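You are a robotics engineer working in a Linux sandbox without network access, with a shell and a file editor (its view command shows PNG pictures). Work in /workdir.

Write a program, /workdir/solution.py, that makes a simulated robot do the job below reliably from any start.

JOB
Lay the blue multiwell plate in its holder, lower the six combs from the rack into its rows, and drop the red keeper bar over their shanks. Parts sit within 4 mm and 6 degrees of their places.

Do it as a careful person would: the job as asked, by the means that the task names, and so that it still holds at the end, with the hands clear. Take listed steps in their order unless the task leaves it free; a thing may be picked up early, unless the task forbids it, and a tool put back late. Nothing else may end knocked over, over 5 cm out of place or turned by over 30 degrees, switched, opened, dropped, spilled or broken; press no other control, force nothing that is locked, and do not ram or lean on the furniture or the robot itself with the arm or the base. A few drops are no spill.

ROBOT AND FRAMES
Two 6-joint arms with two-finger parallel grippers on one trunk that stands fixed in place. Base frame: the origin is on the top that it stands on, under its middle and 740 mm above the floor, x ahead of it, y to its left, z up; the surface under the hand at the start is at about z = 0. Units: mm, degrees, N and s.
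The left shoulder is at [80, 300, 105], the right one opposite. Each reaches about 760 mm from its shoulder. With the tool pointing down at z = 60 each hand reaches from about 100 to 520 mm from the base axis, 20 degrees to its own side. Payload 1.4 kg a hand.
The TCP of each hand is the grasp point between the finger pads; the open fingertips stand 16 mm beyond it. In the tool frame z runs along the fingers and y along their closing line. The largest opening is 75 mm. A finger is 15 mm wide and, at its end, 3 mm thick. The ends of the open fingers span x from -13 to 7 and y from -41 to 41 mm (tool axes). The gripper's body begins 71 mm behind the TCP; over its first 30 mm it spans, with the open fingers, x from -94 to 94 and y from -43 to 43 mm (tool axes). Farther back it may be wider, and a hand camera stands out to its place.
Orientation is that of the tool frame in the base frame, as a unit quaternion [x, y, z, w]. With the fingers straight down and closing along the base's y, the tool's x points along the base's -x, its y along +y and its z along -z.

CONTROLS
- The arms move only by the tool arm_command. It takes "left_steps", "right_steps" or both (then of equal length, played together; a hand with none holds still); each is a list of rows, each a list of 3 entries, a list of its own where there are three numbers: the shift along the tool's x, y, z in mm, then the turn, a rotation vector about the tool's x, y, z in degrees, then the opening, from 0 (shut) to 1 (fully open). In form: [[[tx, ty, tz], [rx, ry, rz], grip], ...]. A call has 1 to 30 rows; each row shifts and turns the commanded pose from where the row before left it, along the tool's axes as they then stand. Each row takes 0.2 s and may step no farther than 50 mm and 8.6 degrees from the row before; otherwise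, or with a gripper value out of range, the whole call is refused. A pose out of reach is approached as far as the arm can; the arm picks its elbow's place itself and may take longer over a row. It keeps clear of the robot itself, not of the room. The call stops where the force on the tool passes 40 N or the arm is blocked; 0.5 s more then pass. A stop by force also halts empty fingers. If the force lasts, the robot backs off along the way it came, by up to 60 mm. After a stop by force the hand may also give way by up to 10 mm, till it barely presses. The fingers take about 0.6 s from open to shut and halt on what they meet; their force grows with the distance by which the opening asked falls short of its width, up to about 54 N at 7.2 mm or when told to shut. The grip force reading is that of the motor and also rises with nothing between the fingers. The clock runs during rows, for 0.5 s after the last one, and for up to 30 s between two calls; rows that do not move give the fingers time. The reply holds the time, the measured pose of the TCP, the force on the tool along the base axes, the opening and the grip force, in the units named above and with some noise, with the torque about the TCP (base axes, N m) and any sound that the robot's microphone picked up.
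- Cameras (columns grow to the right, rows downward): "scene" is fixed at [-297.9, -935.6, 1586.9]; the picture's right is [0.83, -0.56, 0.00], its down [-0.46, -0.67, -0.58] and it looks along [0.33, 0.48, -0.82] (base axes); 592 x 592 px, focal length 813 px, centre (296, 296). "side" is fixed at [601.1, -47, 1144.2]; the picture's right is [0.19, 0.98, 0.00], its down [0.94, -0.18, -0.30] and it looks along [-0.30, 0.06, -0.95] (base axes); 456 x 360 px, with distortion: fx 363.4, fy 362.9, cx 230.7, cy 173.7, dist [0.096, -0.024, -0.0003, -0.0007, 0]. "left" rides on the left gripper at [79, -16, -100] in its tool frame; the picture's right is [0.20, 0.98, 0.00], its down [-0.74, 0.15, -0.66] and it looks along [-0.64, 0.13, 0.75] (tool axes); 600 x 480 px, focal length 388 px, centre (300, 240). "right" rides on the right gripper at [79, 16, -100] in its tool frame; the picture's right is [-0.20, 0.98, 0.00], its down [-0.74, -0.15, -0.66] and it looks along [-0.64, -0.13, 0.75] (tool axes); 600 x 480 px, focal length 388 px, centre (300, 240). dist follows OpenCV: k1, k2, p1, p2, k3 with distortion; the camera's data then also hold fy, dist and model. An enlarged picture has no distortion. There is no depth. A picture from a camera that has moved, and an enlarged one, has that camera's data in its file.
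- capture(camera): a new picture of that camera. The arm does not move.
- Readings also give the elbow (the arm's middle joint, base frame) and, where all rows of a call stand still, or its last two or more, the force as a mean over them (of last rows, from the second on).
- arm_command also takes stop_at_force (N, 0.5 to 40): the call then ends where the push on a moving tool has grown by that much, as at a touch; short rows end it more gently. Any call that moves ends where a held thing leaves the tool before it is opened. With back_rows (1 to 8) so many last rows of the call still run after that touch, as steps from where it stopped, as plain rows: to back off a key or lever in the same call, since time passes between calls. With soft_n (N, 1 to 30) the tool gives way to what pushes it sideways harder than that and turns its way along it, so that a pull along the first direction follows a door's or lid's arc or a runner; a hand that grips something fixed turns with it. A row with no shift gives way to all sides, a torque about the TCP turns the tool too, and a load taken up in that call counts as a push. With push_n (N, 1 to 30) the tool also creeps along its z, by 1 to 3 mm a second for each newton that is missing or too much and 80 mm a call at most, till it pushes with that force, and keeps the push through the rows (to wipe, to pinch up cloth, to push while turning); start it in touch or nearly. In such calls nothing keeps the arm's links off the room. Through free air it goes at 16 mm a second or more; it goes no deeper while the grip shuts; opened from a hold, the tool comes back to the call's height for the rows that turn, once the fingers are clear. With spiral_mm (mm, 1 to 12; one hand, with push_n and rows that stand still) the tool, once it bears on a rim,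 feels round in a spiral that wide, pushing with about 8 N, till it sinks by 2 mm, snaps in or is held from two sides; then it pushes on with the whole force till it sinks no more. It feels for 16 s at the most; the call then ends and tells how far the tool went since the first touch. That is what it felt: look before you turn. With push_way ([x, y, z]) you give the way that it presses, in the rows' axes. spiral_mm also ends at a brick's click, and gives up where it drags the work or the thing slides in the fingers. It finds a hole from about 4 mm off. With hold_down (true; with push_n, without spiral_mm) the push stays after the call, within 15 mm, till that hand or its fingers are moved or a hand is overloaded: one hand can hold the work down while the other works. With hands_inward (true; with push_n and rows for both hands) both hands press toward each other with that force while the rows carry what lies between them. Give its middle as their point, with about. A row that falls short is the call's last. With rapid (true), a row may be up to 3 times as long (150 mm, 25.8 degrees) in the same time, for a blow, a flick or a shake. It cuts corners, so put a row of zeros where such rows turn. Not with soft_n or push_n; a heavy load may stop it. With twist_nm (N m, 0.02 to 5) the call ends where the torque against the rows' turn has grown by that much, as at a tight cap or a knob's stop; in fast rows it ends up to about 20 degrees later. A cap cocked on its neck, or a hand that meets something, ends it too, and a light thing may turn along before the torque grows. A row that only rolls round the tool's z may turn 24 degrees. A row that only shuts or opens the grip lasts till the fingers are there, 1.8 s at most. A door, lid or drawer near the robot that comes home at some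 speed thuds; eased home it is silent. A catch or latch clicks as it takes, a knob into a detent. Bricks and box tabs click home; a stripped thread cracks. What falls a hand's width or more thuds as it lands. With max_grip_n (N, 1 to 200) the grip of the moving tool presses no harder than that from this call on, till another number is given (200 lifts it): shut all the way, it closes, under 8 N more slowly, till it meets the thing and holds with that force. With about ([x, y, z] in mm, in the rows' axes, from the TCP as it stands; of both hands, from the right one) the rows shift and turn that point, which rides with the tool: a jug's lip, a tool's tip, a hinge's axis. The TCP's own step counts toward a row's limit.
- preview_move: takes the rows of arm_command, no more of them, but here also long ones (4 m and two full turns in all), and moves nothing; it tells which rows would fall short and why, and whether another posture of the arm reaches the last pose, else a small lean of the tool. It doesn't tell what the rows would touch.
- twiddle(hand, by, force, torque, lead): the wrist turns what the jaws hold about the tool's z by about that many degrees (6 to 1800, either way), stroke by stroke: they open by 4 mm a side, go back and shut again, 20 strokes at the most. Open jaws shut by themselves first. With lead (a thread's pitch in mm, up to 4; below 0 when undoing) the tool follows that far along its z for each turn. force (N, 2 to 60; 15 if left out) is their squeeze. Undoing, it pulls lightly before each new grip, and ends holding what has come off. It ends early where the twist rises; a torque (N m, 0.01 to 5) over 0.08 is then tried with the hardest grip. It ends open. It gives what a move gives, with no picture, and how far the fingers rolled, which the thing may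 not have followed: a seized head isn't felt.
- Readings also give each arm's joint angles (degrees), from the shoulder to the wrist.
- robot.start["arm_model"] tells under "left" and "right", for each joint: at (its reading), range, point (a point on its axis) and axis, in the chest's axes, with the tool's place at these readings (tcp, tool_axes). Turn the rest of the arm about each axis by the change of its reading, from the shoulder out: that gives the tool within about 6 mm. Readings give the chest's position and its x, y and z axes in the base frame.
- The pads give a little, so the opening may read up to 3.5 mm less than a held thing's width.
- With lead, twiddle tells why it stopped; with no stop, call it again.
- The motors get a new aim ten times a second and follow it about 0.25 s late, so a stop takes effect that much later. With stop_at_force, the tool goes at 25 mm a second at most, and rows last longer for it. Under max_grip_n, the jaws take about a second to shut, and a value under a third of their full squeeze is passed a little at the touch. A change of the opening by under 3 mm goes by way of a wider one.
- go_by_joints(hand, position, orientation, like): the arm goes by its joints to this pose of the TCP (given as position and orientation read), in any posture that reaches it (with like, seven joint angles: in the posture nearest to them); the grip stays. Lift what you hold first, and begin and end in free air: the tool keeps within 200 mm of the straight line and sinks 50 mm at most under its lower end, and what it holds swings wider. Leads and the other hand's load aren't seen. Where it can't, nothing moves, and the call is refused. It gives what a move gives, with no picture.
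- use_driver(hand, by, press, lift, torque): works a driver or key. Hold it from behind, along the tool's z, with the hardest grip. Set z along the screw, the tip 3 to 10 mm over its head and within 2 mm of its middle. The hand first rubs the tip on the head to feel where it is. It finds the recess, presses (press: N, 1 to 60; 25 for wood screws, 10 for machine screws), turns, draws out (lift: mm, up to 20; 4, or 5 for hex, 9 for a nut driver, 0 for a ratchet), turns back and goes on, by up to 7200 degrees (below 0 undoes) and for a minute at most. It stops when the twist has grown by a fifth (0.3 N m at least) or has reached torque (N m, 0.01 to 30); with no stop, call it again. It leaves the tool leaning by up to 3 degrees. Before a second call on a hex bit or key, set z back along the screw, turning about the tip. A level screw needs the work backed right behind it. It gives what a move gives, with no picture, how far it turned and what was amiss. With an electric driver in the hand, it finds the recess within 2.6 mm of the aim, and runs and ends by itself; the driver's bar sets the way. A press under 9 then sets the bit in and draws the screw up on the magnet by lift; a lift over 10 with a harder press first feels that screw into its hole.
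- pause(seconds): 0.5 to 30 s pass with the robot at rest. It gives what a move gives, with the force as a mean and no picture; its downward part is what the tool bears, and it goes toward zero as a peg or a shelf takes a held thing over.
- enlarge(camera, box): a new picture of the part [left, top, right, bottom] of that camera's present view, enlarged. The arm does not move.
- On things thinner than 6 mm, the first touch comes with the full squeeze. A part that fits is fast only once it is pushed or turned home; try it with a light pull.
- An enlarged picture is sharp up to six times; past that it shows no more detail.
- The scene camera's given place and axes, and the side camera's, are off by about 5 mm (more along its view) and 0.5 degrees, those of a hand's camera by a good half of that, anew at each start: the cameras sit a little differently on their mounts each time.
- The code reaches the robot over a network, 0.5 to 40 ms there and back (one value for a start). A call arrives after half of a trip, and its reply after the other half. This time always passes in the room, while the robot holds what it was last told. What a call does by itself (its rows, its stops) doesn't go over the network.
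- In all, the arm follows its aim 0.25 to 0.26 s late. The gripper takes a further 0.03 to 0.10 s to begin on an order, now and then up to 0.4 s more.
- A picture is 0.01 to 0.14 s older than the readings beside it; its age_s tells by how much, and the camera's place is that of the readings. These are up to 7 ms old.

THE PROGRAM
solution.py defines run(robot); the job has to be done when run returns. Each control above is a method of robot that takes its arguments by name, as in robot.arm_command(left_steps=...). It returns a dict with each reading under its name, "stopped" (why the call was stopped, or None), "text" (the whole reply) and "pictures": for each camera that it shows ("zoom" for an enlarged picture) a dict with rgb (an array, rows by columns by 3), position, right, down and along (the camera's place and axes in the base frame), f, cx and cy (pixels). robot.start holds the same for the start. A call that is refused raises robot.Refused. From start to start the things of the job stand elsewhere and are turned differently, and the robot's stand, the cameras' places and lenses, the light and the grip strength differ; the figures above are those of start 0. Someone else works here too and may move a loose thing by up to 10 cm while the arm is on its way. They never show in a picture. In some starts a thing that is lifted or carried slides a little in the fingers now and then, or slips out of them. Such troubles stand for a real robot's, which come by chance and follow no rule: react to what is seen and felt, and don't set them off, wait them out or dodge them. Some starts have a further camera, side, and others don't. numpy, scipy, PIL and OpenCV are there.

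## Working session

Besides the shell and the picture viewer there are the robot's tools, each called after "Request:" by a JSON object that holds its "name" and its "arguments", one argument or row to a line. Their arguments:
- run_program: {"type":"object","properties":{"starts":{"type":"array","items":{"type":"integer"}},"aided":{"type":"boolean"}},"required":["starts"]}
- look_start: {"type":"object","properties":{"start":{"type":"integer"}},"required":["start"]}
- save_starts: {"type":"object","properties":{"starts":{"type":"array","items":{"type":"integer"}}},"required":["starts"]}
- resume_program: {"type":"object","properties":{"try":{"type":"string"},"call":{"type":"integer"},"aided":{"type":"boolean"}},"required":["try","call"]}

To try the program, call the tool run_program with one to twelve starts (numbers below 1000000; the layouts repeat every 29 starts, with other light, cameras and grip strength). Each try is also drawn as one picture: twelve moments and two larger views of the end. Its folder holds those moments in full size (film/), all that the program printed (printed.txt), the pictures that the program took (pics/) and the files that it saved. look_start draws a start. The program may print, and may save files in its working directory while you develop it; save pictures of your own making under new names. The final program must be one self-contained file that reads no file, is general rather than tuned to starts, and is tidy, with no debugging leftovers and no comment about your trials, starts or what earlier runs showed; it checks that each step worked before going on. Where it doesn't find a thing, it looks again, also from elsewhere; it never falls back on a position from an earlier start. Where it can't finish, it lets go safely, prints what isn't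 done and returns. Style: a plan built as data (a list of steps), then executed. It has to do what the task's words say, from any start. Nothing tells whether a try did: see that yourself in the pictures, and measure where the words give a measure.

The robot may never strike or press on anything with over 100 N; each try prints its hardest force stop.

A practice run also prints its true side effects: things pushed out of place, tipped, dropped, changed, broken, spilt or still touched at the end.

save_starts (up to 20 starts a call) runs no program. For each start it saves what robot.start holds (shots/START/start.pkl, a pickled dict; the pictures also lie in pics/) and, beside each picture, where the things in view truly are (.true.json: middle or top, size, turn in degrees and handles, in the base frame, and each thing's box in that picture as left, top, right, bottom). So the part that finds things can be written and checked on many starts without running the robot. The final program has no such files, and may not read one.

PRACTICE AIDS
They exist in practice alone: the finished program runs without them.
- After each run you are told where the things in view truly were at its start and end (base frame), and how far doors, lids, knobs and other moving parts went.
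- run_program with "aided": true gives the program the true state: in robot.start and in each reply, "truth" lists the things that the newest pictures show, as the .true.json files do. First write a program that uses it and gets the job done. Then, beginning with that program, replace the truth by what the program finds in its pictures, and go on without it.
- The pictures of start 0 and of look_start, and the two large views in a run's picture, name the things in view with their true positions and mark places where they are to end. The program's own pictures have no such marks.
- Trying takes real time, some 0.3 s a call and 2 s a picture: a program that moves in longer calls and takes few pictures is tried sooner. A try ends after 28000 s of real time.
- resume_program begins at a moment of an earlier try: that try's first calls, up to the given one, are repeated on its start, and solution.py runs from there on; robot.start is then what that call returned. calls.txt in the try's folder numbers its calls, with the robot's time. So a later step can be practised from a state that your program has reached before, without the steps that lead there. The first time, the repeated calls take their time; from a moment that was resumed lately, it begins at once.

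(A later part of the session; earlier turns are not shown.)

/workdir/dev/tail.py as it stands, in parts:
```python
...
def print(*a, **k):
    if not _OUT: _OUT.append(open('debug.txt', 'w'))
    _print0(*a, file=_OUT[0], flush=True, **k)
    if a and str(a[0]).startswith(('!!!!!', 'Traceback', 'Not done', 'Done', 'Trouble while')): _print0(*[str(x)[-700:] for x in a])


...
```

Request:
{"name": "run_program", "arguments": {
  "starts": [203,205,207,209,211,213,215,218,221,223,225,227]
}}

```text
start 203: the program ran to its end; ended at 458 s after 324 calls; force stops 0; side effects: none; picture: runs/026_start203/film.png
truly, at the start (base frame, mm): blue multiwell plate middle [284.0, -337.0, 44.0], turned -52.0 degrees; slim pipette comb middle [426.0, 188.0, 81.0], turned 2.0 degrees; slim pipette comb middle [424.0, 230.0, 81.0], turned 2.0 degrees; slim pipette comb middle [422.0, 272.0, 81.0], turned 2.0 degrees; slim pipette comb middle [421.0, 314.0, 81.0], turned 2.0 degrees; slim pipette comb middle [419.0, 356.0, 81.0], turned 2.0 degrees; slim pipette comb middle [417.0, 398.0, 81.0], turned 2.0 degrees; keeper bar middle [235.0, -504.0, 7.0], turned 66.0 degrees; six-row rack middle [422.0, 291.0, 23.0], turned 2.0 degrees; rest block middle [284.0, -337.0, 17.0], turned -52.0 degrees; tube case middle [638.0, -447.0, 43.0], turned -89.0 degrees; plate case middle [638.0, 403.0, 43.0], turned -91.0 degrees; leaflet middle [645.0, 13.0, 142.0], turned -88.0 degrees
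truly, at the end (base frame, mm): blue multiwell plate middle [308.0, -23.0, 86.0], turned -90.0 degrees; slim pipette comb middle [385.0, -23.0, 79.0], turned -90.0 degrees; slim pipette comb middle [355.0, -23.0, 79.0], turned -90.0 degrees; slim pipette comb middle [325.0, -23.0, 79.0], turned -90.0 degrees; slim pipette comb middle [294.0, -24.0, 79.0], turned -90.0 degrees; slim pipette comb middle [264.0, -24.0, 79.0], turned -90.0 degrees; slim pipette comb middle [234.0, -23.0, 79.0], turned -90.0 degrees; keeper bar middle [309.0, -23.0, 127.0], turned 90.0 degrees; rest block middle [284.0, -337.0, 17.0], turned -52.0 degrees; six-row rack middle [422.0, 291.0, 23.0], turned 2.0 degrees
Trouble: the left arm was stopped: stopped in row 9 (left hand): the held thing left the tool; the commanded pose is now the measured one
Done: plate, six combs and keeper bar are in place.

start 205: the program ran to its end; ended at 425 s after 300 calls; force stops 0; side effects: none; picture: runs/026_start205/film.png
truly, at the start (base frame, mm): blue multiwell plate middle [297.0, -258.0, 44.0], turned -110.0 degrees; slim pipette comb middle [335.0, 192.0, 81.0], turned -25.0 degrees; slim pipette comb middle [353.0, 230.0, 81.0], turned -25.0 degrees; slim pipette comb middle [371.0, 269.0, 81.0], turned -25.0 degrees; slim pipette comb middle [388.0, 307.0, 81.0], turned -25.0 degrees; slim pipette comb middle [406.0, 345.0, 81.0], turned -25.0 degrees; slim pipette comb middle [424.0, 383.0, 81.0], turned -25.0 degrees; keeper bar middle [375.0, -457.0, 7.0], turned 36.0 degrees; rest block middle [297.0, -258.0, 17.0], turned -110.0 degrees; six-row rack middle [379.0, 286.0, 23.0], turned -25.0 degrees; tube case middle [638.0, -447.0, 43.0], turned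 -89.0 degrees; leaflet middle [642.0, 0.0, 142.0], turned -89.0 degrees; plate case middle [638.0, 403.0, 43.0], turned -91.0 degrees
truly, at the end (base frame, mm): blue multiwell plate middle [309.0, -23.0, 86.0], turned -90.0 degrees; slim pipette comb middle [386.0, -23.0, 79.0], turned -90.0 degrees; slim pipette comb middle [355.0, -23.0, 79.0], turned -90.0 degrees; slim pipette comb middle [325.0, -23.0, 79.0], turned -90.0 degrees; slim pipette comb middle [295.0, -23.0, 79.0], turned -90.0 degrees; slim pipette comb middle [264.0, -24.0, 79.0], turned -90.0 degrees; slim pipette comb middle [234.0, -24.0, 79.0], turned -90.0 degrees; keeper bar middle [310.0, -24.0, 127.0], turned 91.0 degrees; rest block middle [297.0, -258.0, 17.0], turned -110.0 degrees; six-row rack middle [379.0, 286.0, 23.0], turned -25.0 degrees
Done: plate, six combs and keeper bar are in place.

start 207: the program ran to its end; ended at 429 s after 310 calls; force stops 0; side effects: none; picture: runs/026_start207/film.png
truly, at the start (base frame, mm): blue multiwell plate middle [330.0, -283.0, 44.0], turned -94.0 degrees; slim pipette comb middle [314.0, 227.0, 81.0], turned 12.0 degrees; slim pipette comb middle [305.0, 268.0, 81.0], turned 12.0 degrees; slim pipette comb middle [296.0, 309.0, 81.0], turned 12.0 degrees; slim pipette comb middle [287.0, 350.0, 81.0], turned 12.0 degrees; slim pipette comb middle [278.0, 391.0, 81.0], turned 12.0 degrees; slim pipette comb middle [269.0, 432.0, 81.0], turned 12.0 degrees; keeper bar middle [475.0, -382.0, 7.0], turned -8.0 degrees; rest block middle [330.0, -283.0, 17.0], turned -94.0 degrees; six-row rack middle [292.0, 327.0, 23.0], turned 12.0 degrees; plate case middle [638.0, 403.0, 43.0], turned -91.0 degrees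; tube case middle [638.0, -447.0, 43.0], turned -89.0 degrees; leaflet middle [581.0, -34.0, 142.0], turned -88.0 degrees
truly, at the end (base frame, mm): blue multiwell plate middle [308.0, -23.0, 86.0], turned -90.0 degrees; slim pipette comb middle [385.0, -24.0, 79.0], turned -90.0 degrees; slim pipette comb middle [355.0, -24.0, 79.0], turned -90.0 degrees; slim pipette comb middle [325.0, -23.0, 79.0], turned -90.0 degrees; slim pipette comb middle [295.0, -23.0, 79.0], turned -90.0 degrees; slim pipette comb middle [264.0, -24.0, 79.0], turned -90.0 degrees; slim pipette comb middle [234.0, -23.0, 79.0], turned -90.0 degrees; keeper bar middle [310.0, -23.0, 127.0], turned 90.0 degrees; rest block middle [330.0, -283.0, 17.0], turned -94.0 degrees; six-row rack middle [292.0, 328.0, 23.0], turned 12.0 degrees
Done: plate, six combs and keeper bar are in place.

start 209: the program ran to its end; ended at 436 s after 310 calls; force stops 0; side effects: none; picture: runs/026_start209/film.png
truly, at the start (base frame, mm): blue multiwell plate middle [251.0, -346.0, 44.0], turned -73.0 degrees; slim pipette comb middle [313.0, 134.0, 81.0], turned -16.0 degrees; slim pipette comb middle [325.0, 174.0, 81.0], turned -16.0 degrees; slim pipette comb middle [336.0, 212.0, 81.0], turned -16.0 degrees; slim pipette comb middle [348.0, 255.0, 81.0], turned -16.0 degrees; slim pipette comb middle [360.0, 295.0, 81.0], turned -16.0 degrees; slim pipette comb middle [370.0, 332.0, 81.0], turned -16.0 degrees; keeper bar middle [289.0, -554.0, 7.0], turned -155.0 degrees; six-row rack middle [342.0, 233.0, 23.0], turned -16.0 degrees; rest block middle [251.0, -346.0, 17.0], turned -73.0 degrees; leaflet middle [585.0, -75.0, 142.0], turned -93.0 degrees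; tube case middle [588.0, -497.0, 43.0], turned -89.0 degrees; plate case middle [588.0, 353.0, 43.0], turned -91.0 degrees
truly, at the end (base frame, mm): blue multiwell plate middle [258.0, -73.0, 86.0], turned -90.0 degrees; slim pipette comb middle [334.0, -74.0, 79.0], turned -90.0 degrees; slim pipette comb middle [304.0, -73.0, 79.0], turned -90.0 degrees; slim pipette comb middle [274.0, -73.0, 79.0], turned -90.0 degrees; slim pipette comb middle [244.0, -74.0, 79.0], turned -90.0 degrees; slim pipette comb middle [213.0, -74.0, 79.0], turned -90.0 degrees; slim pipette comb middle [183.0, -74.0, 79.0], turned -90.0 degrees; keeper bar middle [258.0, -74.0, 127.0], turned -90.0 degrees; rest block middle [251.0, -346.0, 17.0], turned -73.0 degrees; six-row rack middle [342.0, 233.0, 23.0], turned -16.0 degrees
Trouble: the keeper bar isn't where it was
Done: plate, six combs and keeper bar are in place.

start 211: the program ran to its end; ended at 427 s after 303 calls; force stops 0; side effects: none; picture: runs/026_start211/film.png
truly, at the start (base frame, mm): blue multiwell plate middle [339.0, -284.0, 44.0], turned -100.0 degrees; slim pipette comb middle [398.0, 186.0, 81.0], turned 0.0 degrees; slim pipette comb middle [398.0, 228.0, 81.0], turned 0.0 degrees; slim pipette comb middle [398.0, 270.0, 81.0], turned 0.0 degrees; slim pipette comb middle [399.0, 312.0, 81.0], turned 0.0 degrees; slim pipette comb middle [399.0, 354.0, 81.0], turned 0.0 degrees; slim pipette comb middle [400.0, 396.0, 81.0], turned 0.0 degrees; keeper bar middle [445.0, -477.0, 7.0], turned -41.0 degrees; rest block middle [339.0, -284.0, 17.0], turned -100.0 degrees; six-row rack middle [399.0, 289.0, 23.0], turned 0.0 degrees; leaflet middle [586.0, -71.0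, 142.0], turned -95.0 degrees; tube case middle [638.0, -447.0, 43.0], turned -89.0 degrees; plate case middle [638.0, 403.0, 43.0], turned -91.0 degrees
truly, at the end (base frame, mm): blue multiwell plate middle [309.0, -23.0, 86.0], turned -90.0 degrees; slim pipette comb middle [385.0, -23.0, 79.0], turned -90.0 degrees; slim pipette comb middle [355.0, -23.0, 79.0], turned -90.0 degrees; slim pipette comb middle [325.0, -23.0, 79.0], turned -90.0 degrees; slim pipette comb middle [294.0, -23.0, 79.0], turned -90.0 degrees; slim pipette comb middle [264.0, -22.0, 79.0], turned -90.0 degrees; slim pipette comb middle [234.0, -22.0, 79.0], turned -90.0 degrees; keeper bar middle [310.0, -23.0, 127.0], turned -90.0 degrees; rest block middle [339.0, -284.0, 17.0], turned -100.0 degrees; six-row rack middle [399.0, 289.0, 23.0], turned 0.0 degrees; leaflet middle [586.0, -71.0, 142.0], turned -95.0 degrees
Done: plate, six combs and keeper bar are in place.

start 213: the program ran to its end; ended at 426 s after 310 calls; force stops 0; side effects: none; picture: runs/026_start213/film.png
truly, at the start (base frame, mm): blue multiwell plate middle [301.0, -364.0, 44.0], turned -102.0 degrees; slim pipette comb middle [243.0, 178.0, 81.0], turned -22.0 degrees; slim pipette comb middle [260.0, 216.0, 81.0], turned -22.0 degrees; slim pipette comb middle [274.0, 256.0, 81.0], turned -22.0 degrees; slim pipette comb middle [288.0, 291.0, 81.0], turned -22.0 degrees; slim pipette comb middle [305.0, 331.0, 81.0], turned -22.0 degrees; slim pipette comb middle [322.0, 372.0, 81.0], turned -22.0 degrees; keeper bar middle [333.0, -550.0, 7.0], turned -48.0 degrees; rest block middle [301.0, -364.0, 17.0], turned -102.0 degrees; six-row rack middle [282.0, 273.0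, 23.0], turned -22.0 degrees; plate case middle [588.0, 353.0, 43.0], turned -92.0 degrees; leaflet middle [553.0, -111.0, 142.0], turned -97.0 degrees; tube case middle [588.0, -497.0, 43.0], turned -89.0 degrees
truly, at the end (base frame, mm): blue multiwell plate middle [259.0, -73.0, 86.0], turned -90.0 degrees; slim pipette comb middle [335.0, -73.0, 79.0], turned -89.0 degrees; slim pipette comb middle [305.0, -74.0, 79.0], turned -90.0 degrees; slim pipette comb middle [275.0, -73.0, 79.0], turned -90.0 degrees; slim pipette comb middle [244.0, -74.0, 79.0], turned -90.0 degrees; slim pipette comb middle [214.0, -74.0, 79.0], turned -90.0 degrees; slim pipette comb middle [184.0, -74.0, 79.0], turned -90.0 degrees; keeper bar middle [259.0, -74.0, 127.0], turned -90.0 degrees; rest block middle [301.0, -364.0, 17.0], turned -102.0 degrees; six-row rack middle [260.0, 271.0, 23.0], turned -19.0 degrees; leaflet middle [553.0, -111.0, 142.0], turned -97.0 degrees
Done: plate, six combs and keeper bar are in place.

start 215: the program ran to its end; ended at 443 s after 305 calls; force stops 0; side effects: none; picture: runs/026_start215/film.png
truly, at the start (base frame, mm): blue multiwell plate middle [368.0, -399.0, 44.0], turned -91.0 degrees; slim pipette comb middle [427.0, 157.0, 81.0], turned 7.0 degrees; slim pipette comb middle [422.0, 199.0, 81.0], turned 7.0 degrees; slim pipette comb middle [417.0, 240.0, 81.0], turned 7.0 degrees; slim pipette comb middle [411.0, 282.0, 81.0], turned 7.0 degrees; slim pipette comb middle [406.0, 324.0, 81.0], turned 7.0 degrees; slim pipette comb middle [400.0, 365.0, 81.0], turned 7.0 degrees; keeper bar middle [368.0, -569.0, 7.0], turned 75.0 degrees; rest block middle [368.0, -399.0, 17.0], turned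 -91.0 degrees; six-row rack middle [414.0, 259.0, 23.0], turned 7.0 degrees; leaflet middle [604.0, -121.0, 142.0], turned -96.0 degrees; tube case middle [638.0, -497.0, 43.0], turned -89.0 degrees; plate case middle [638.0, 353.0, 43.0], turned -91.0 degrees
truly, at the end (base frame, mm): blue multiwell plate middle [308.0, -73.0, 86.0], turned -90.0 degrees; slim pipette comb middle [385.0, -73.0, 79.0], turned -90.0 degrees; slim pipette comb middle [354.0, -73.0, 79.0], turned -90.0 degrees; slim pipette comb middle [324.0, -73.0, 79.0], turned -90.0 degrees; slim pipette comb middle [294.0, -73.0, 79.0], turned -90.0 degrees; slim pipette comb middle [263.0, -74.0, 79.0], turned -90.0 degrees; slim pipette comb middle [233.0, -73.0, 79.0], turned -90.0 degrees; keeper bar middle [309.0, -73.0, 127.0], turned 90.0 degrees; rest block middle [368.0, -399.0, 17.0], turned -91.0 degrees; six-row rack middle [414.0, 259.0, 23.0], turned 7.0 degrees
Done: plate, six combs and keeper bar are in place.

start 218: the program ran to its end; ended at 431 s after 314 calls; force stops 0; side effects: none; picture: runs/026_start218/film.png
truly, at the start (base frame, mm): blue multiwell plate middle [313.0, -296.0, 44.0], turned -56.0 degrees; slim pipette comb middle [318.0, 234.0, 81.0], turned -21.0 degrees; slim pipette comb middle [333.0, 273.0, 81.0], turned -21.0 degrees; slim pipette comb middle [348.0, 312.0, 81.0], turned -21.0 degrees; slim pipette comb middle [363.0, 351.0, 81.0], turned -21.0 degrees; slim pipette comb middle [378.0, 391.0, 81.0], turned -21.0 degrees; slim pipette comb middle [393.0, 430.0, 81.0], turned -21.0 degrees; keeper bar middle [317.0, -456.0, 7.0], turned 90.0 degrees; rest block middle [313.0, -296.0, 17.0], turned -56.0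 degrees; six-row rack middle [355.0, 330.0, 23.0], turned -21.0 degrees; tube case middle [638.0, -447.0, 43.0], turned -89.0 degrees; plate case middle [638.0, 403.0, 43.0], turned -92.0 degrees; leaflet middle [621.0, -56.0, 142.0], turned -85.0 degrees
truly, at the end (base frame, mm): blue multiwell plate middle [308.0, -23.0, 86.0], turned -90.0 degrees; slim pipette comb middle [385.0, -23.0, 79.0], turned -90.0 degrees; slim pipette comb middle [355.0, -23.0, 79.0], turned -90.0 degrees; slim pipette comb middle [324.0, -23.0, 79.0], turned -90.0 degrees; slim pipette comb middle [294.0, -23.0, 79.0], turned -90.0 degrees; slim pipette comb middle [264.0, -23.0, 79.0], turned -90.0 degrees; slim pipette comb middle [233.0, -23.0, 79.0], turned -90.0 degrees; keeper bar middle [310.0, -23.0, 127.0], turned 90.0 degrees; rest block middle [313.0, -296.0, 17.0], turned -56.0 degrees; six-row rack middle [354.0, 330.0, 23.0], turned -21.0 degrees
Done: plate, six combs and keeper bar are in place.

start 221: the program ran to its end; ended at 421 s after 304 calls; force stops 0; side effects: none; picture: runs/026_start221/film.png
truly, at the start (base frame, mm): blue multiwell plate middle [362.0, -322.0, 44.0], turned -107.0 degrees; slim pipette comb middle [372.0, 109.0, 81.0], turned 4.0 degrees; slim pipette comb middle [369.0, 151.0, 81.0], turned 4.0 degrees; slim pipette comb middle [366.0, 193.0, 81.0], turned 4.0 degrees; slim pipette comb middle [363.0, 235.0, 81.0], turned 4.0 degrees; slim pipette comb middle [360.0, 277.0, 81.0], turned 4.0 degrees; slim pipette comb middle [357.0, 319.0, 81.0], turned 4.0 degrees; keeper bar middle [236.0, -561.0, 7.0], turned 24.0 degrees; rest block middle [362.0, -322.0, 17.0], turned -107.0 degrees;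 six-row rack middle [364.0, 212.0, 23.0], turned 4.0 degrees; plate case middle [588.0, 353.0, 43.0], turned -91.0 degrees; tube case middle [588.0, -497.0, 43.0], turned -89.0 degrees; leaflet middle [601.0, -75.0, 142.0], turned -90.0 degrees
truly, at the end (base frame, mm): blue multiwell plate middle [259.0, -72.0, 86.0], turned -90.0 degrees; slim pipette comb middle [336.0, -72.0, 79.0], turned -90.0 degrees; slim pipette comb middle [305.0, -73.0, 79.0], turned -90.0 degrees; slim pipette comb middle [275.0, -72.0, 79.0], turned -90.0 degrees; slim pipette comb middle [245.0, -73.0, 79.0], turned -90.0 degrees; slim pipette comb middle [215.0, -72.0, 79.0], turned -90.0 degrees; slim pipette comb middle [184.0, -73.0, 79.0], turned -90.0 degrees; keeper bar middle [261.0, -72.0, 127.0], turned 90.0 degrees; rest block middle [362.0, -322.0, 17.0], turned -107.0 degrees; six-row rack middle [364.0, 212.0, 23.0], turned 4.0 degrees
Done: plate, six combs and keeper bar are in place.

start 223: the program ran to its end; ended at 426 s after 311 calls; force stops 0; side effects: none; picture: runs/026_start223/film.png
truly, at the start (base frame, mm): blue multiwell plate middle [333.0, -294.0, 44.0], turned -86.0 degrees; slim pipette comb middle [379.0, 155.0, 81.0], turned 1.0 degrees; slim pipette comb middle [378.0, 197.0, 81.0], turned 1.0 degrees; slim pipette comb middle [377.0, 239.0, 81.0], turned 1.0 degrees; slim pipette comb middle [376.0, 281.0, 81.0], turned 1.0 degrees; slim pipette comb middle [374.0, 323.0, 81.0], turned 1.0 degrees; slim pipette comb middle [373.0, 365.0, 81.0], turned 1.0 degrees; keeper bar middle [450.0, -513.0, 7.0], turned 141.0 degrees; six-row rack middle [376.0, 258.0, 23.0], turned 1.0 degrees; rest block middle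 [333.0, -294.0, 17.0], turned -86.0 degrees; tube case middle [638.0, -447.0, 43.0], turned -89.0 degrees; plate case middle [638.0, 403.0, 43.0], turned -92.0 degrees; leaflet middle [594.0, -39.0, 142.0], turned -90.0 degrees
truly, at the end (base frame, mm): blue multiwell plate middle [309.0, -22.0, 86.0], turned -90.0 degrees; slim pipette comb middle [385.0, -22.0, 79.0], turned -90.0 degrees; slim pipette comb middle [355.0, -22.0, 79.0], turned -90.0 degrees; slim pipette comb middle [325.0, -22.0, 79.0], turned -90.0 degrees; slim pipette comb middle [295.0, -22.0, 79.0], turned -90.0 degrees; slim pipette comb middle [264.0, -23.0, 79.0], turned -90.0 degrees; slim pipette comb middle [234.0, -22.0, 79.0], turned -90.0 degrees; keeper bar middle [309.0, -22.0, 127.0], turned 90.0 degrees; rest block middle [333.0, -294.0, 17.0], turned -86.0 degrees; six-row rack middle [376.0, 258.0, 23.0], turned 1.0 degrees
Done: plate, six combs and keeper bar are in place.

start 225: the program ran to its end; ended at 418 s after 301 calls; force stops 0; side effects: none; picture: runs/026_start225/film.png
truly, at the start (base frame, mm): blue multiwell plate middle [279.0, -315.0, 44.0], turned -111.0 degrees; slim pipette comb middle [258.0, 173.0, 81.0], turned 2.0 degrees; slim pipette comb middle [256.0, 215.0, 81.0], turned 2.0 degrees; slim pipette comb middle [256.0, 254.0, 81.0], turned 2.0 degrees; slim pipette comb middle [254.0, 295.0, 81.0], turned 2.0 degrees; slim pipette comb middle [253.0, 341.0, 81.0], turned 2.0 degrees; slim pipette comb middle [252.0, 383.0, 81.0], turned 2.0 degrees; keeper bar middle [294.0, -563.0, 7.0], turned -142.0 degrees; rest block middle [279.0, -315.0, 17.0], turned -111.0 degrees; six-row rack middle [255.0,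 276.0, 23.0], turned 2.0 degrees; plate case middle [588.0, 353.0, 43.0], turned -92.0 degrees; leaflet middle [541.0, -119.0, 142.0], turned -96.0 degrees; tube case middle [588.0, -497.0, 43.0], turned -89.0 degrees
truly, at the end (base frame, mm): blue multiwell plate middle [258.0, -73.0, 86.0], turned -90.0 degrees; slim pipette comb middle [334.0, -73.0, 79.0], turned -90.0 degrees; slim pipette comb middle [304.0, -74.0, 79.0], turned -90.0 degrees; slim pipette comb middle [274.0, -73.0, 79.0], turned -90.0 degrees; slim pipette comb middle [244.0, -73.0, 79.0], turned -90.0 degrees; slim pipette comb middle [213.0, -73.0, 79.0], turned -90.0 degrees; slim pipette comb middle [183.0, -73.0, 79.0], turned -90.0 degrees; keeper bar middle [258.0, -73.0, 127.0], turned -90.0 degrees; rest block middle [279.0, -315.0, 17.0], turned -111.0 degrees; six-row rack middle [255.0, 276.0, 23.0], turned 2.0 degrees; leaflet middle [541.0, -119.0, 142.0], turned -96.0 degrees
Done: plate, six combs and keeper bar are in place.

start 227: the program ran to its end; ended at 457 s after 327 calls; force stops 0; side effects: none; picture: runs/026_start227/film.png
truly, at the start (base frame, mm): blue multiwell plate middle [419.0, -270.0, 44.0], turned -82.0 degrees; slim pipette comb middle [333.0, 209.0, 81.0], turned -21.0 degrees; slim pipette comb middle [348.0, 248.0, 81.0], turned -21.0 degrees; slim pipette comb middle [363.0, 287.0, 81.0], turned -21.0 degrees; slim pipette comb middle [378.0, 327.0, 81.0], turned -21.0 degrees; slim pipette comb middle [393.0, 366.0, 81.0], turned -21.0 degrees; slim pipette comb middle [407.0, 405.0, 81.0], turned -21.0 degrees; keeper bar middle [152.0, -137.0, 7.0], turned -141.0 degrees; rest block middle [419.0, -270.0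, 17.0], turned -82.0 degrees; six-row rack middle [370.0, 305.0, 23.0], turned -21.0 degrees; tube case middle [638.0, -447.0, 43.0], turned -89.0 degrees; plate case middle [638.0, 403.0, 43.0], turned -91.0 degrees; leaflet middle [643.0, 45.0, 142.0], turned -91.0 degrees
truly, at the end (base frame, mm): blue multiwell plate middle [309.0, -22.0, 86.0], turned -90.0 degrees; slim pipette comb middle [386.0, -22.0, 79.0], turned -90.0 degrees; slim pipette comb middle [355.0, -23.0, 79.0], turned -90.0 degrees; slim pipette comb middle [325.0, -23.0, 79.0], turned -90.0 degrees; slim pipette comb middle [294.0, -22.0, 79.0], turned -90.0 degrees; slim pipette comb middle [265.0, -22.0, 79.0], turned -90.0 degrees; slim pipette comb middle [234.0, -22.0, 79.0], turned -90.0 degrees; keeper bar middle [310.0, -22.0, 127.0], turned 90.0 degrees; six-row rack middle [370.0, 305.0, 23.0], turned -21.0 degrees; rest block middle [419.0, -270.0, 17.0], turned -82.0 degrees
Done: plate, six combs and keeper bar are in place.
```

```bash
cd /workdir && md5sum solution.py && ls runs/026_start213 runs/026_start213/film && cat runs/026_start213/printed.txt && head -30 runs/026_start213/calls.txt | cut -c1-220; ls runs/026_start213/pics | head -40
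```

```text
a7e84b89d90adb66b8e99f84db4ab337  solution.py
runs/026_start213:
calls.txt
film
film.png
pics
printed.txt
solution.py

runs/026_start213/film:
00_0s.png
01_24s.png
02_40s.png
03_64s.png
04_89s.png
05_115s.png
06_139s.png
07_178s.png
08_227s.png
09_285s.png
10_342s.png
11_426s.png
Done: plate, six combs and keeper bar are in place.
1 2.7 s arm_command
2 5.8 s arm_command
3 8.4 s arm_command
4 11.1 s arm_command
5 11.1 s enlarge
6 13.3 s arm_command
7 13.3 s capture
8 16.0 s arm_command
9 16.0 s capture
10 17.2 s enlarge
11 19.3 s arm_command
12 19.3 s enlarge
13 23.8 s arm_command
14 24.9 s arm_command
15 24.9 s capture
16 27.2 s arm_command
17 28.1 s arm_command
18 29.1 s arm_command
19 29.1 s capture
20 30.6 s arm_command
21 31.9 s arm_command
22 32.9 s arm_command
23 34.4 s arm_command
24 36.5 s arm_command
25 36.5 s capture
26 40.5 s arm_command
27 40.5 s capture
28 41.0 s capture
29 41.1 s enlarge
30 43.3 s arm_command
000_left.json
000_left.png
000_right.json
000_right.png
000_scene.json
000_scene.png
000_side.json
000_side.png
007_zoom.json
007_zoom.png
009_left.json
009_left.png
011_right.json
011_right.png
012_zoom.json
012_zoom.png
015_zoom.json
015_zoom.png
019_right.json
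019_right.png
024_right.json
024_right.png
031_right.json
031_right.png
034_right.json
034_right.png
035_left.json
035_left.png
036_zoom.json
036_zoom.png
039_right.json
039_right.png
040_left.json
040_left.png
041_zoom.json
041_zoom.png
045_left.json
045_left.png
046_zoom.json
046_zoom.png
```

View /workdir/runs/026_start213/film.png

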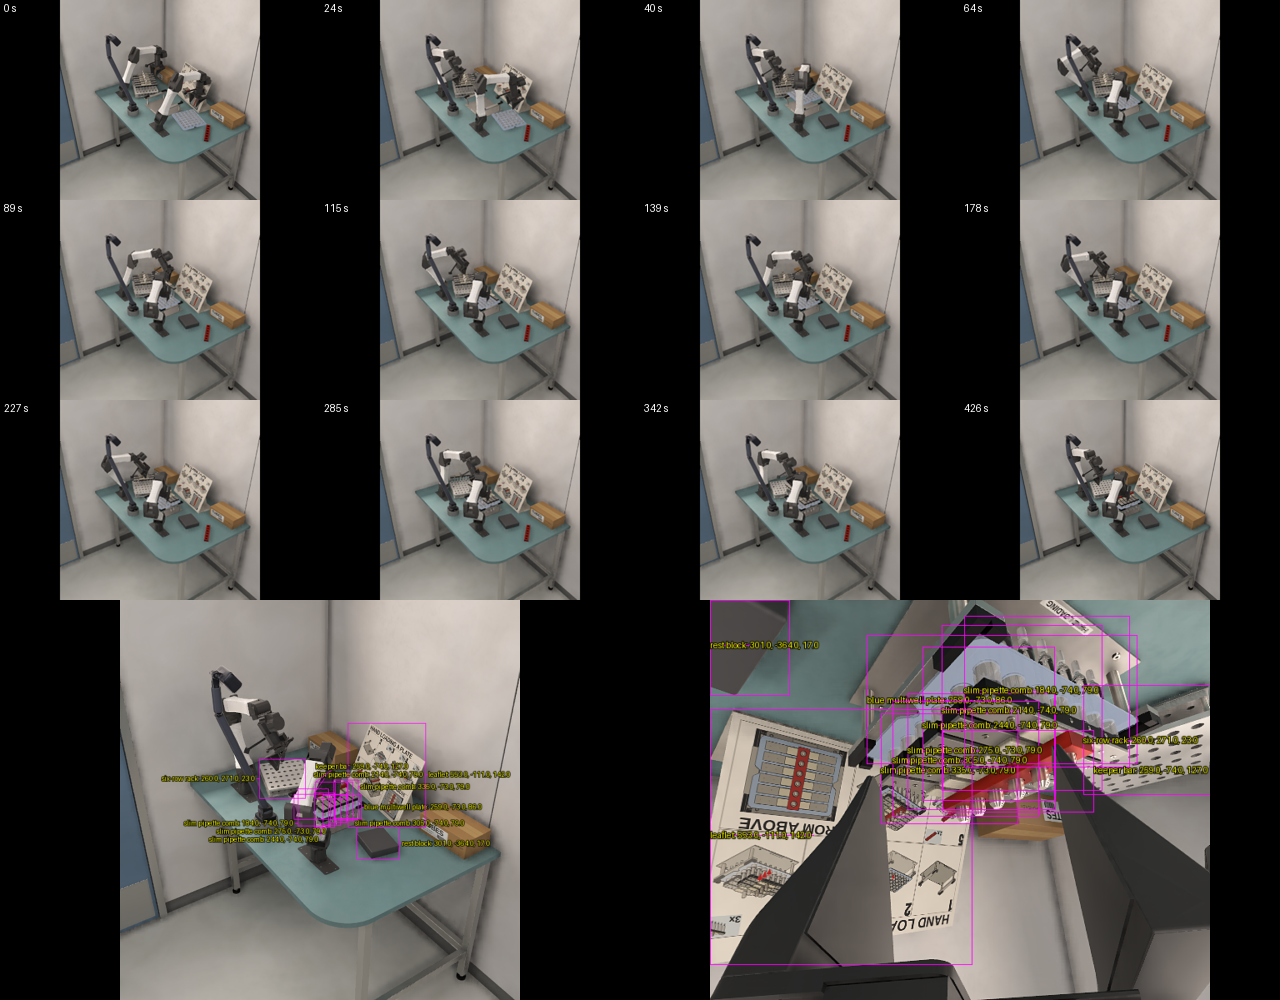

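```bash
cd /workdir && python - <<'E'
import cv2,glob,numpy as np
fs=sorted(glob.glob('runs/026_start213/film/*.png'))
ims=[]
for f in fs:
    im=cv2.imread(f); h=im.shape[0]
    c=im[int(h*.30):int(h*.55),int(h*.28):int(h*.58)]
    c=cv2.resize(c,(420,350),interpolation=cv2.INTER_CUBIC)
    cv2.putText(c,f.split('/')[-1],(5,20),0,.6,(0,255,255),2)
    ims.append(c)
cv2.imwrite('/tmp/r213.png',np.vstack([np.hstack(ims[i:i+4]) for i in range(0,12,4)]))
print(im.shape)
E
ls runs/026_start213/pics/*left.png | tr '\n' ' '; echo; grep -n -i -v "arm_command$\|capture$\|enlarge$" runs/026_start203/calls.txt | head
```

```text
(400, 640, 3)
runs/026_start213/pics/000_left.png runs/026_start213/pics/009_left.png runs/026_start213/pics/035_left.png runs/026_start213/pics/040_left.png runs/026_start213/pics/045_left.png runs/026_start213/pics/051_left.png runs/026_start213/pics/057_left.png runs/026_start213/pics/063_left.png runs/026_start213/pics/065_left.png runs/026_start213/pics/072_left.png runs/026_start213/pics/075_left.png runs/026_start213/pics/082_left.png runs/026_start213/pics/102_left.png runs/026_start213/pics/104_left.png runs/026_start213/pics/111_left.png runs/026_start213/pics/114_left.png runs/026_start213/pics/124_left.png runs/026_start213/pics/128_left.png runs/026_start213/pics/136_left.png runs/026_start213/pics/155_left.png runs/026_start213/pics/157_left.png runs/026_start213/pics/163_left.png runs/026_start213/pics/166_left.png runs/026_start213/pics/175_left.png runs/026_start213/pics/194_left.png runs/026_start213/pics/196_left.png runs/026_start213/pics/202_left.png runs/026_start213/pics/205_left.png runs/026_start213/pics/211_left.png runs/026_start213/pics/230_left.png runs/026_start213/pics/232_left.png runs/026_start213/pics/237_left.png runs/026_start213/pics/240_left.png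 runs/026_start213/pics/247_left.png runs/026_start213/pics/251_left.png runs/026_start213/pics/270_left.png runs/026_start213/pics/273_left.png runs/026_start213/pics/278_left.png runs/026_start213/pics/281_left.png runs/026_start213/pics/288_left.png runs/026_start213/pics/325_left.png runs/026_start213/pics/332_left.png runs/026_start213/pics/337_left.png runs/026_start213/pics/342_left.png runs/026_start213/pics/347_left.png 
```

View /tmp/r213.png

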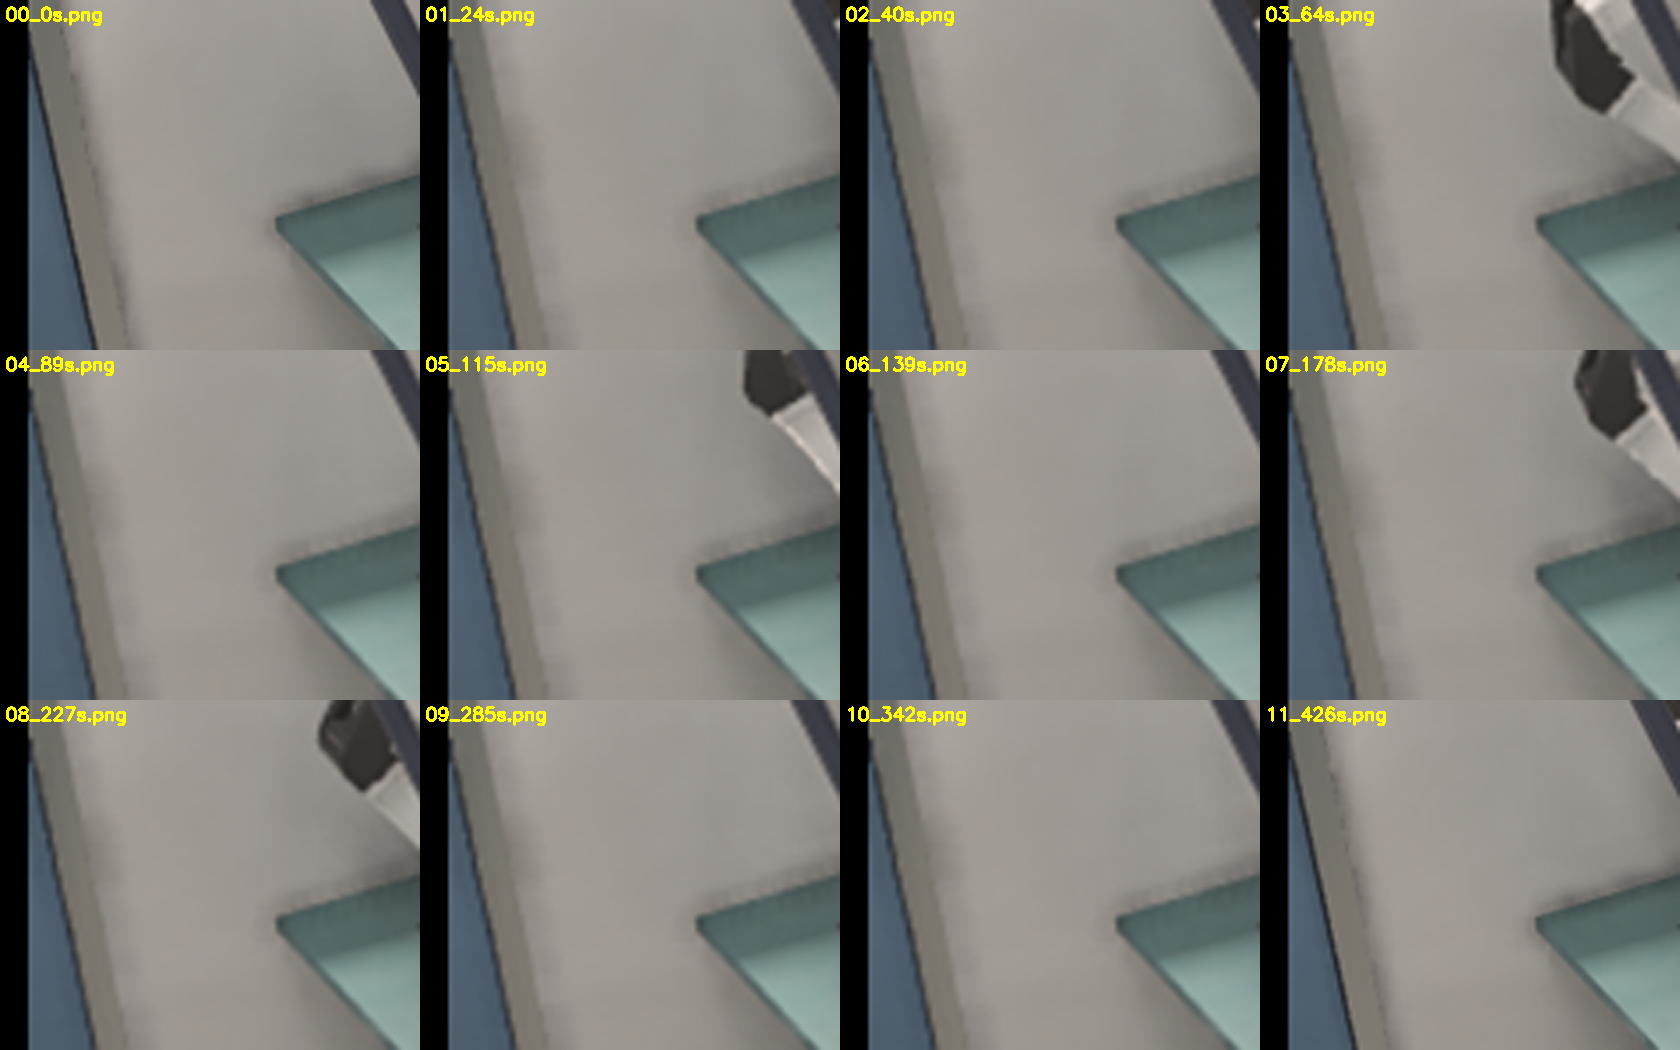

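View /workdir/runs/026_start203/film.png

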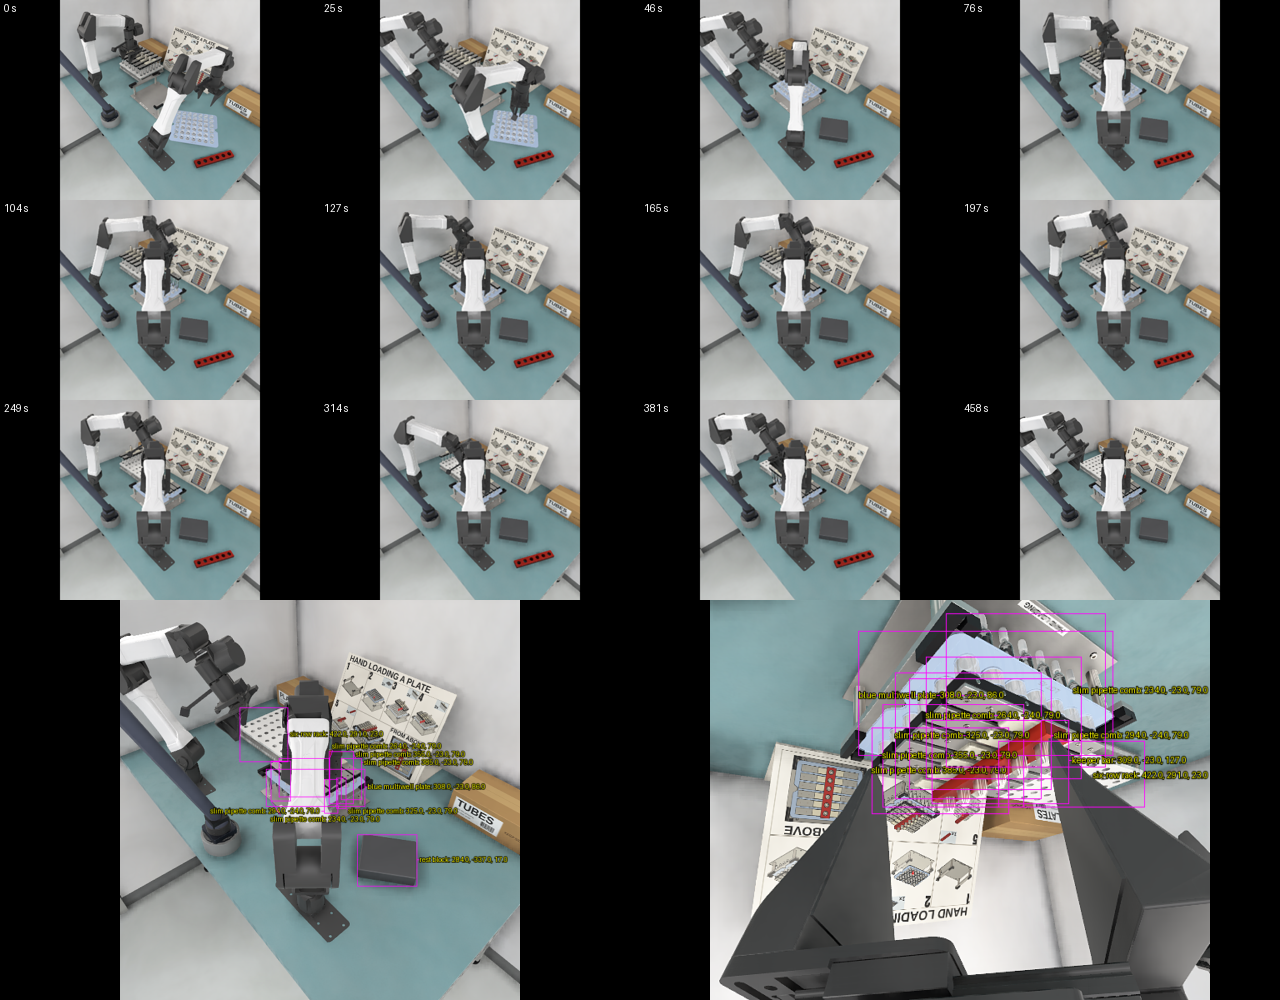

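```bash
cd /workdir && python - <<'E'
import cv2,glob,numpy as np
fs=sorted(glob.glob('runs/026_start213/film/*.png'))
ims=[]
for f in fs:
    im=cv2.imread(f)
    c=im[135:215,240:336]
    c=cv2.resize(c,(384,320),interpolation=cv2.INTER_CUBIC)
    for x in range(0,384,64): cv2.line(c,(x,0),(x,320),(0,255,0),1)
    for y in range(0,320,64): cv2.line(c,(0,y),(384,y),(0,255,0),1)
    cv2.putText(c,f.split('/')[-1],(5,20),0,.6,(0,255,255),2)
    ims.append(c)
cv2.imwrite('/tmp/r213.png',np.vstack([np.hstack(ims[i:i+4]) for i in range(0,12,4)]))
ims=[]
for n in (57,63,65,72,102,104,111,155,157,163,194,196,202,230,232,237,270,273,278,325):
    c=cv2.resize(cv2.imread(f'runs/026_start213/pics/{n:03d}_left.png'),(330,264),interpolation=cv2.INTER_AREA)
    cv2.putText(c,str(n),(5,20),0,.6,(0,255,255),2); ims.append(c)
cv2.imwrite('/tmp/l213.png',np.vstack([np.hstack(ims[i:i+5]) for i in range(0,20,5)]))
E
```

```text
(no output)
```

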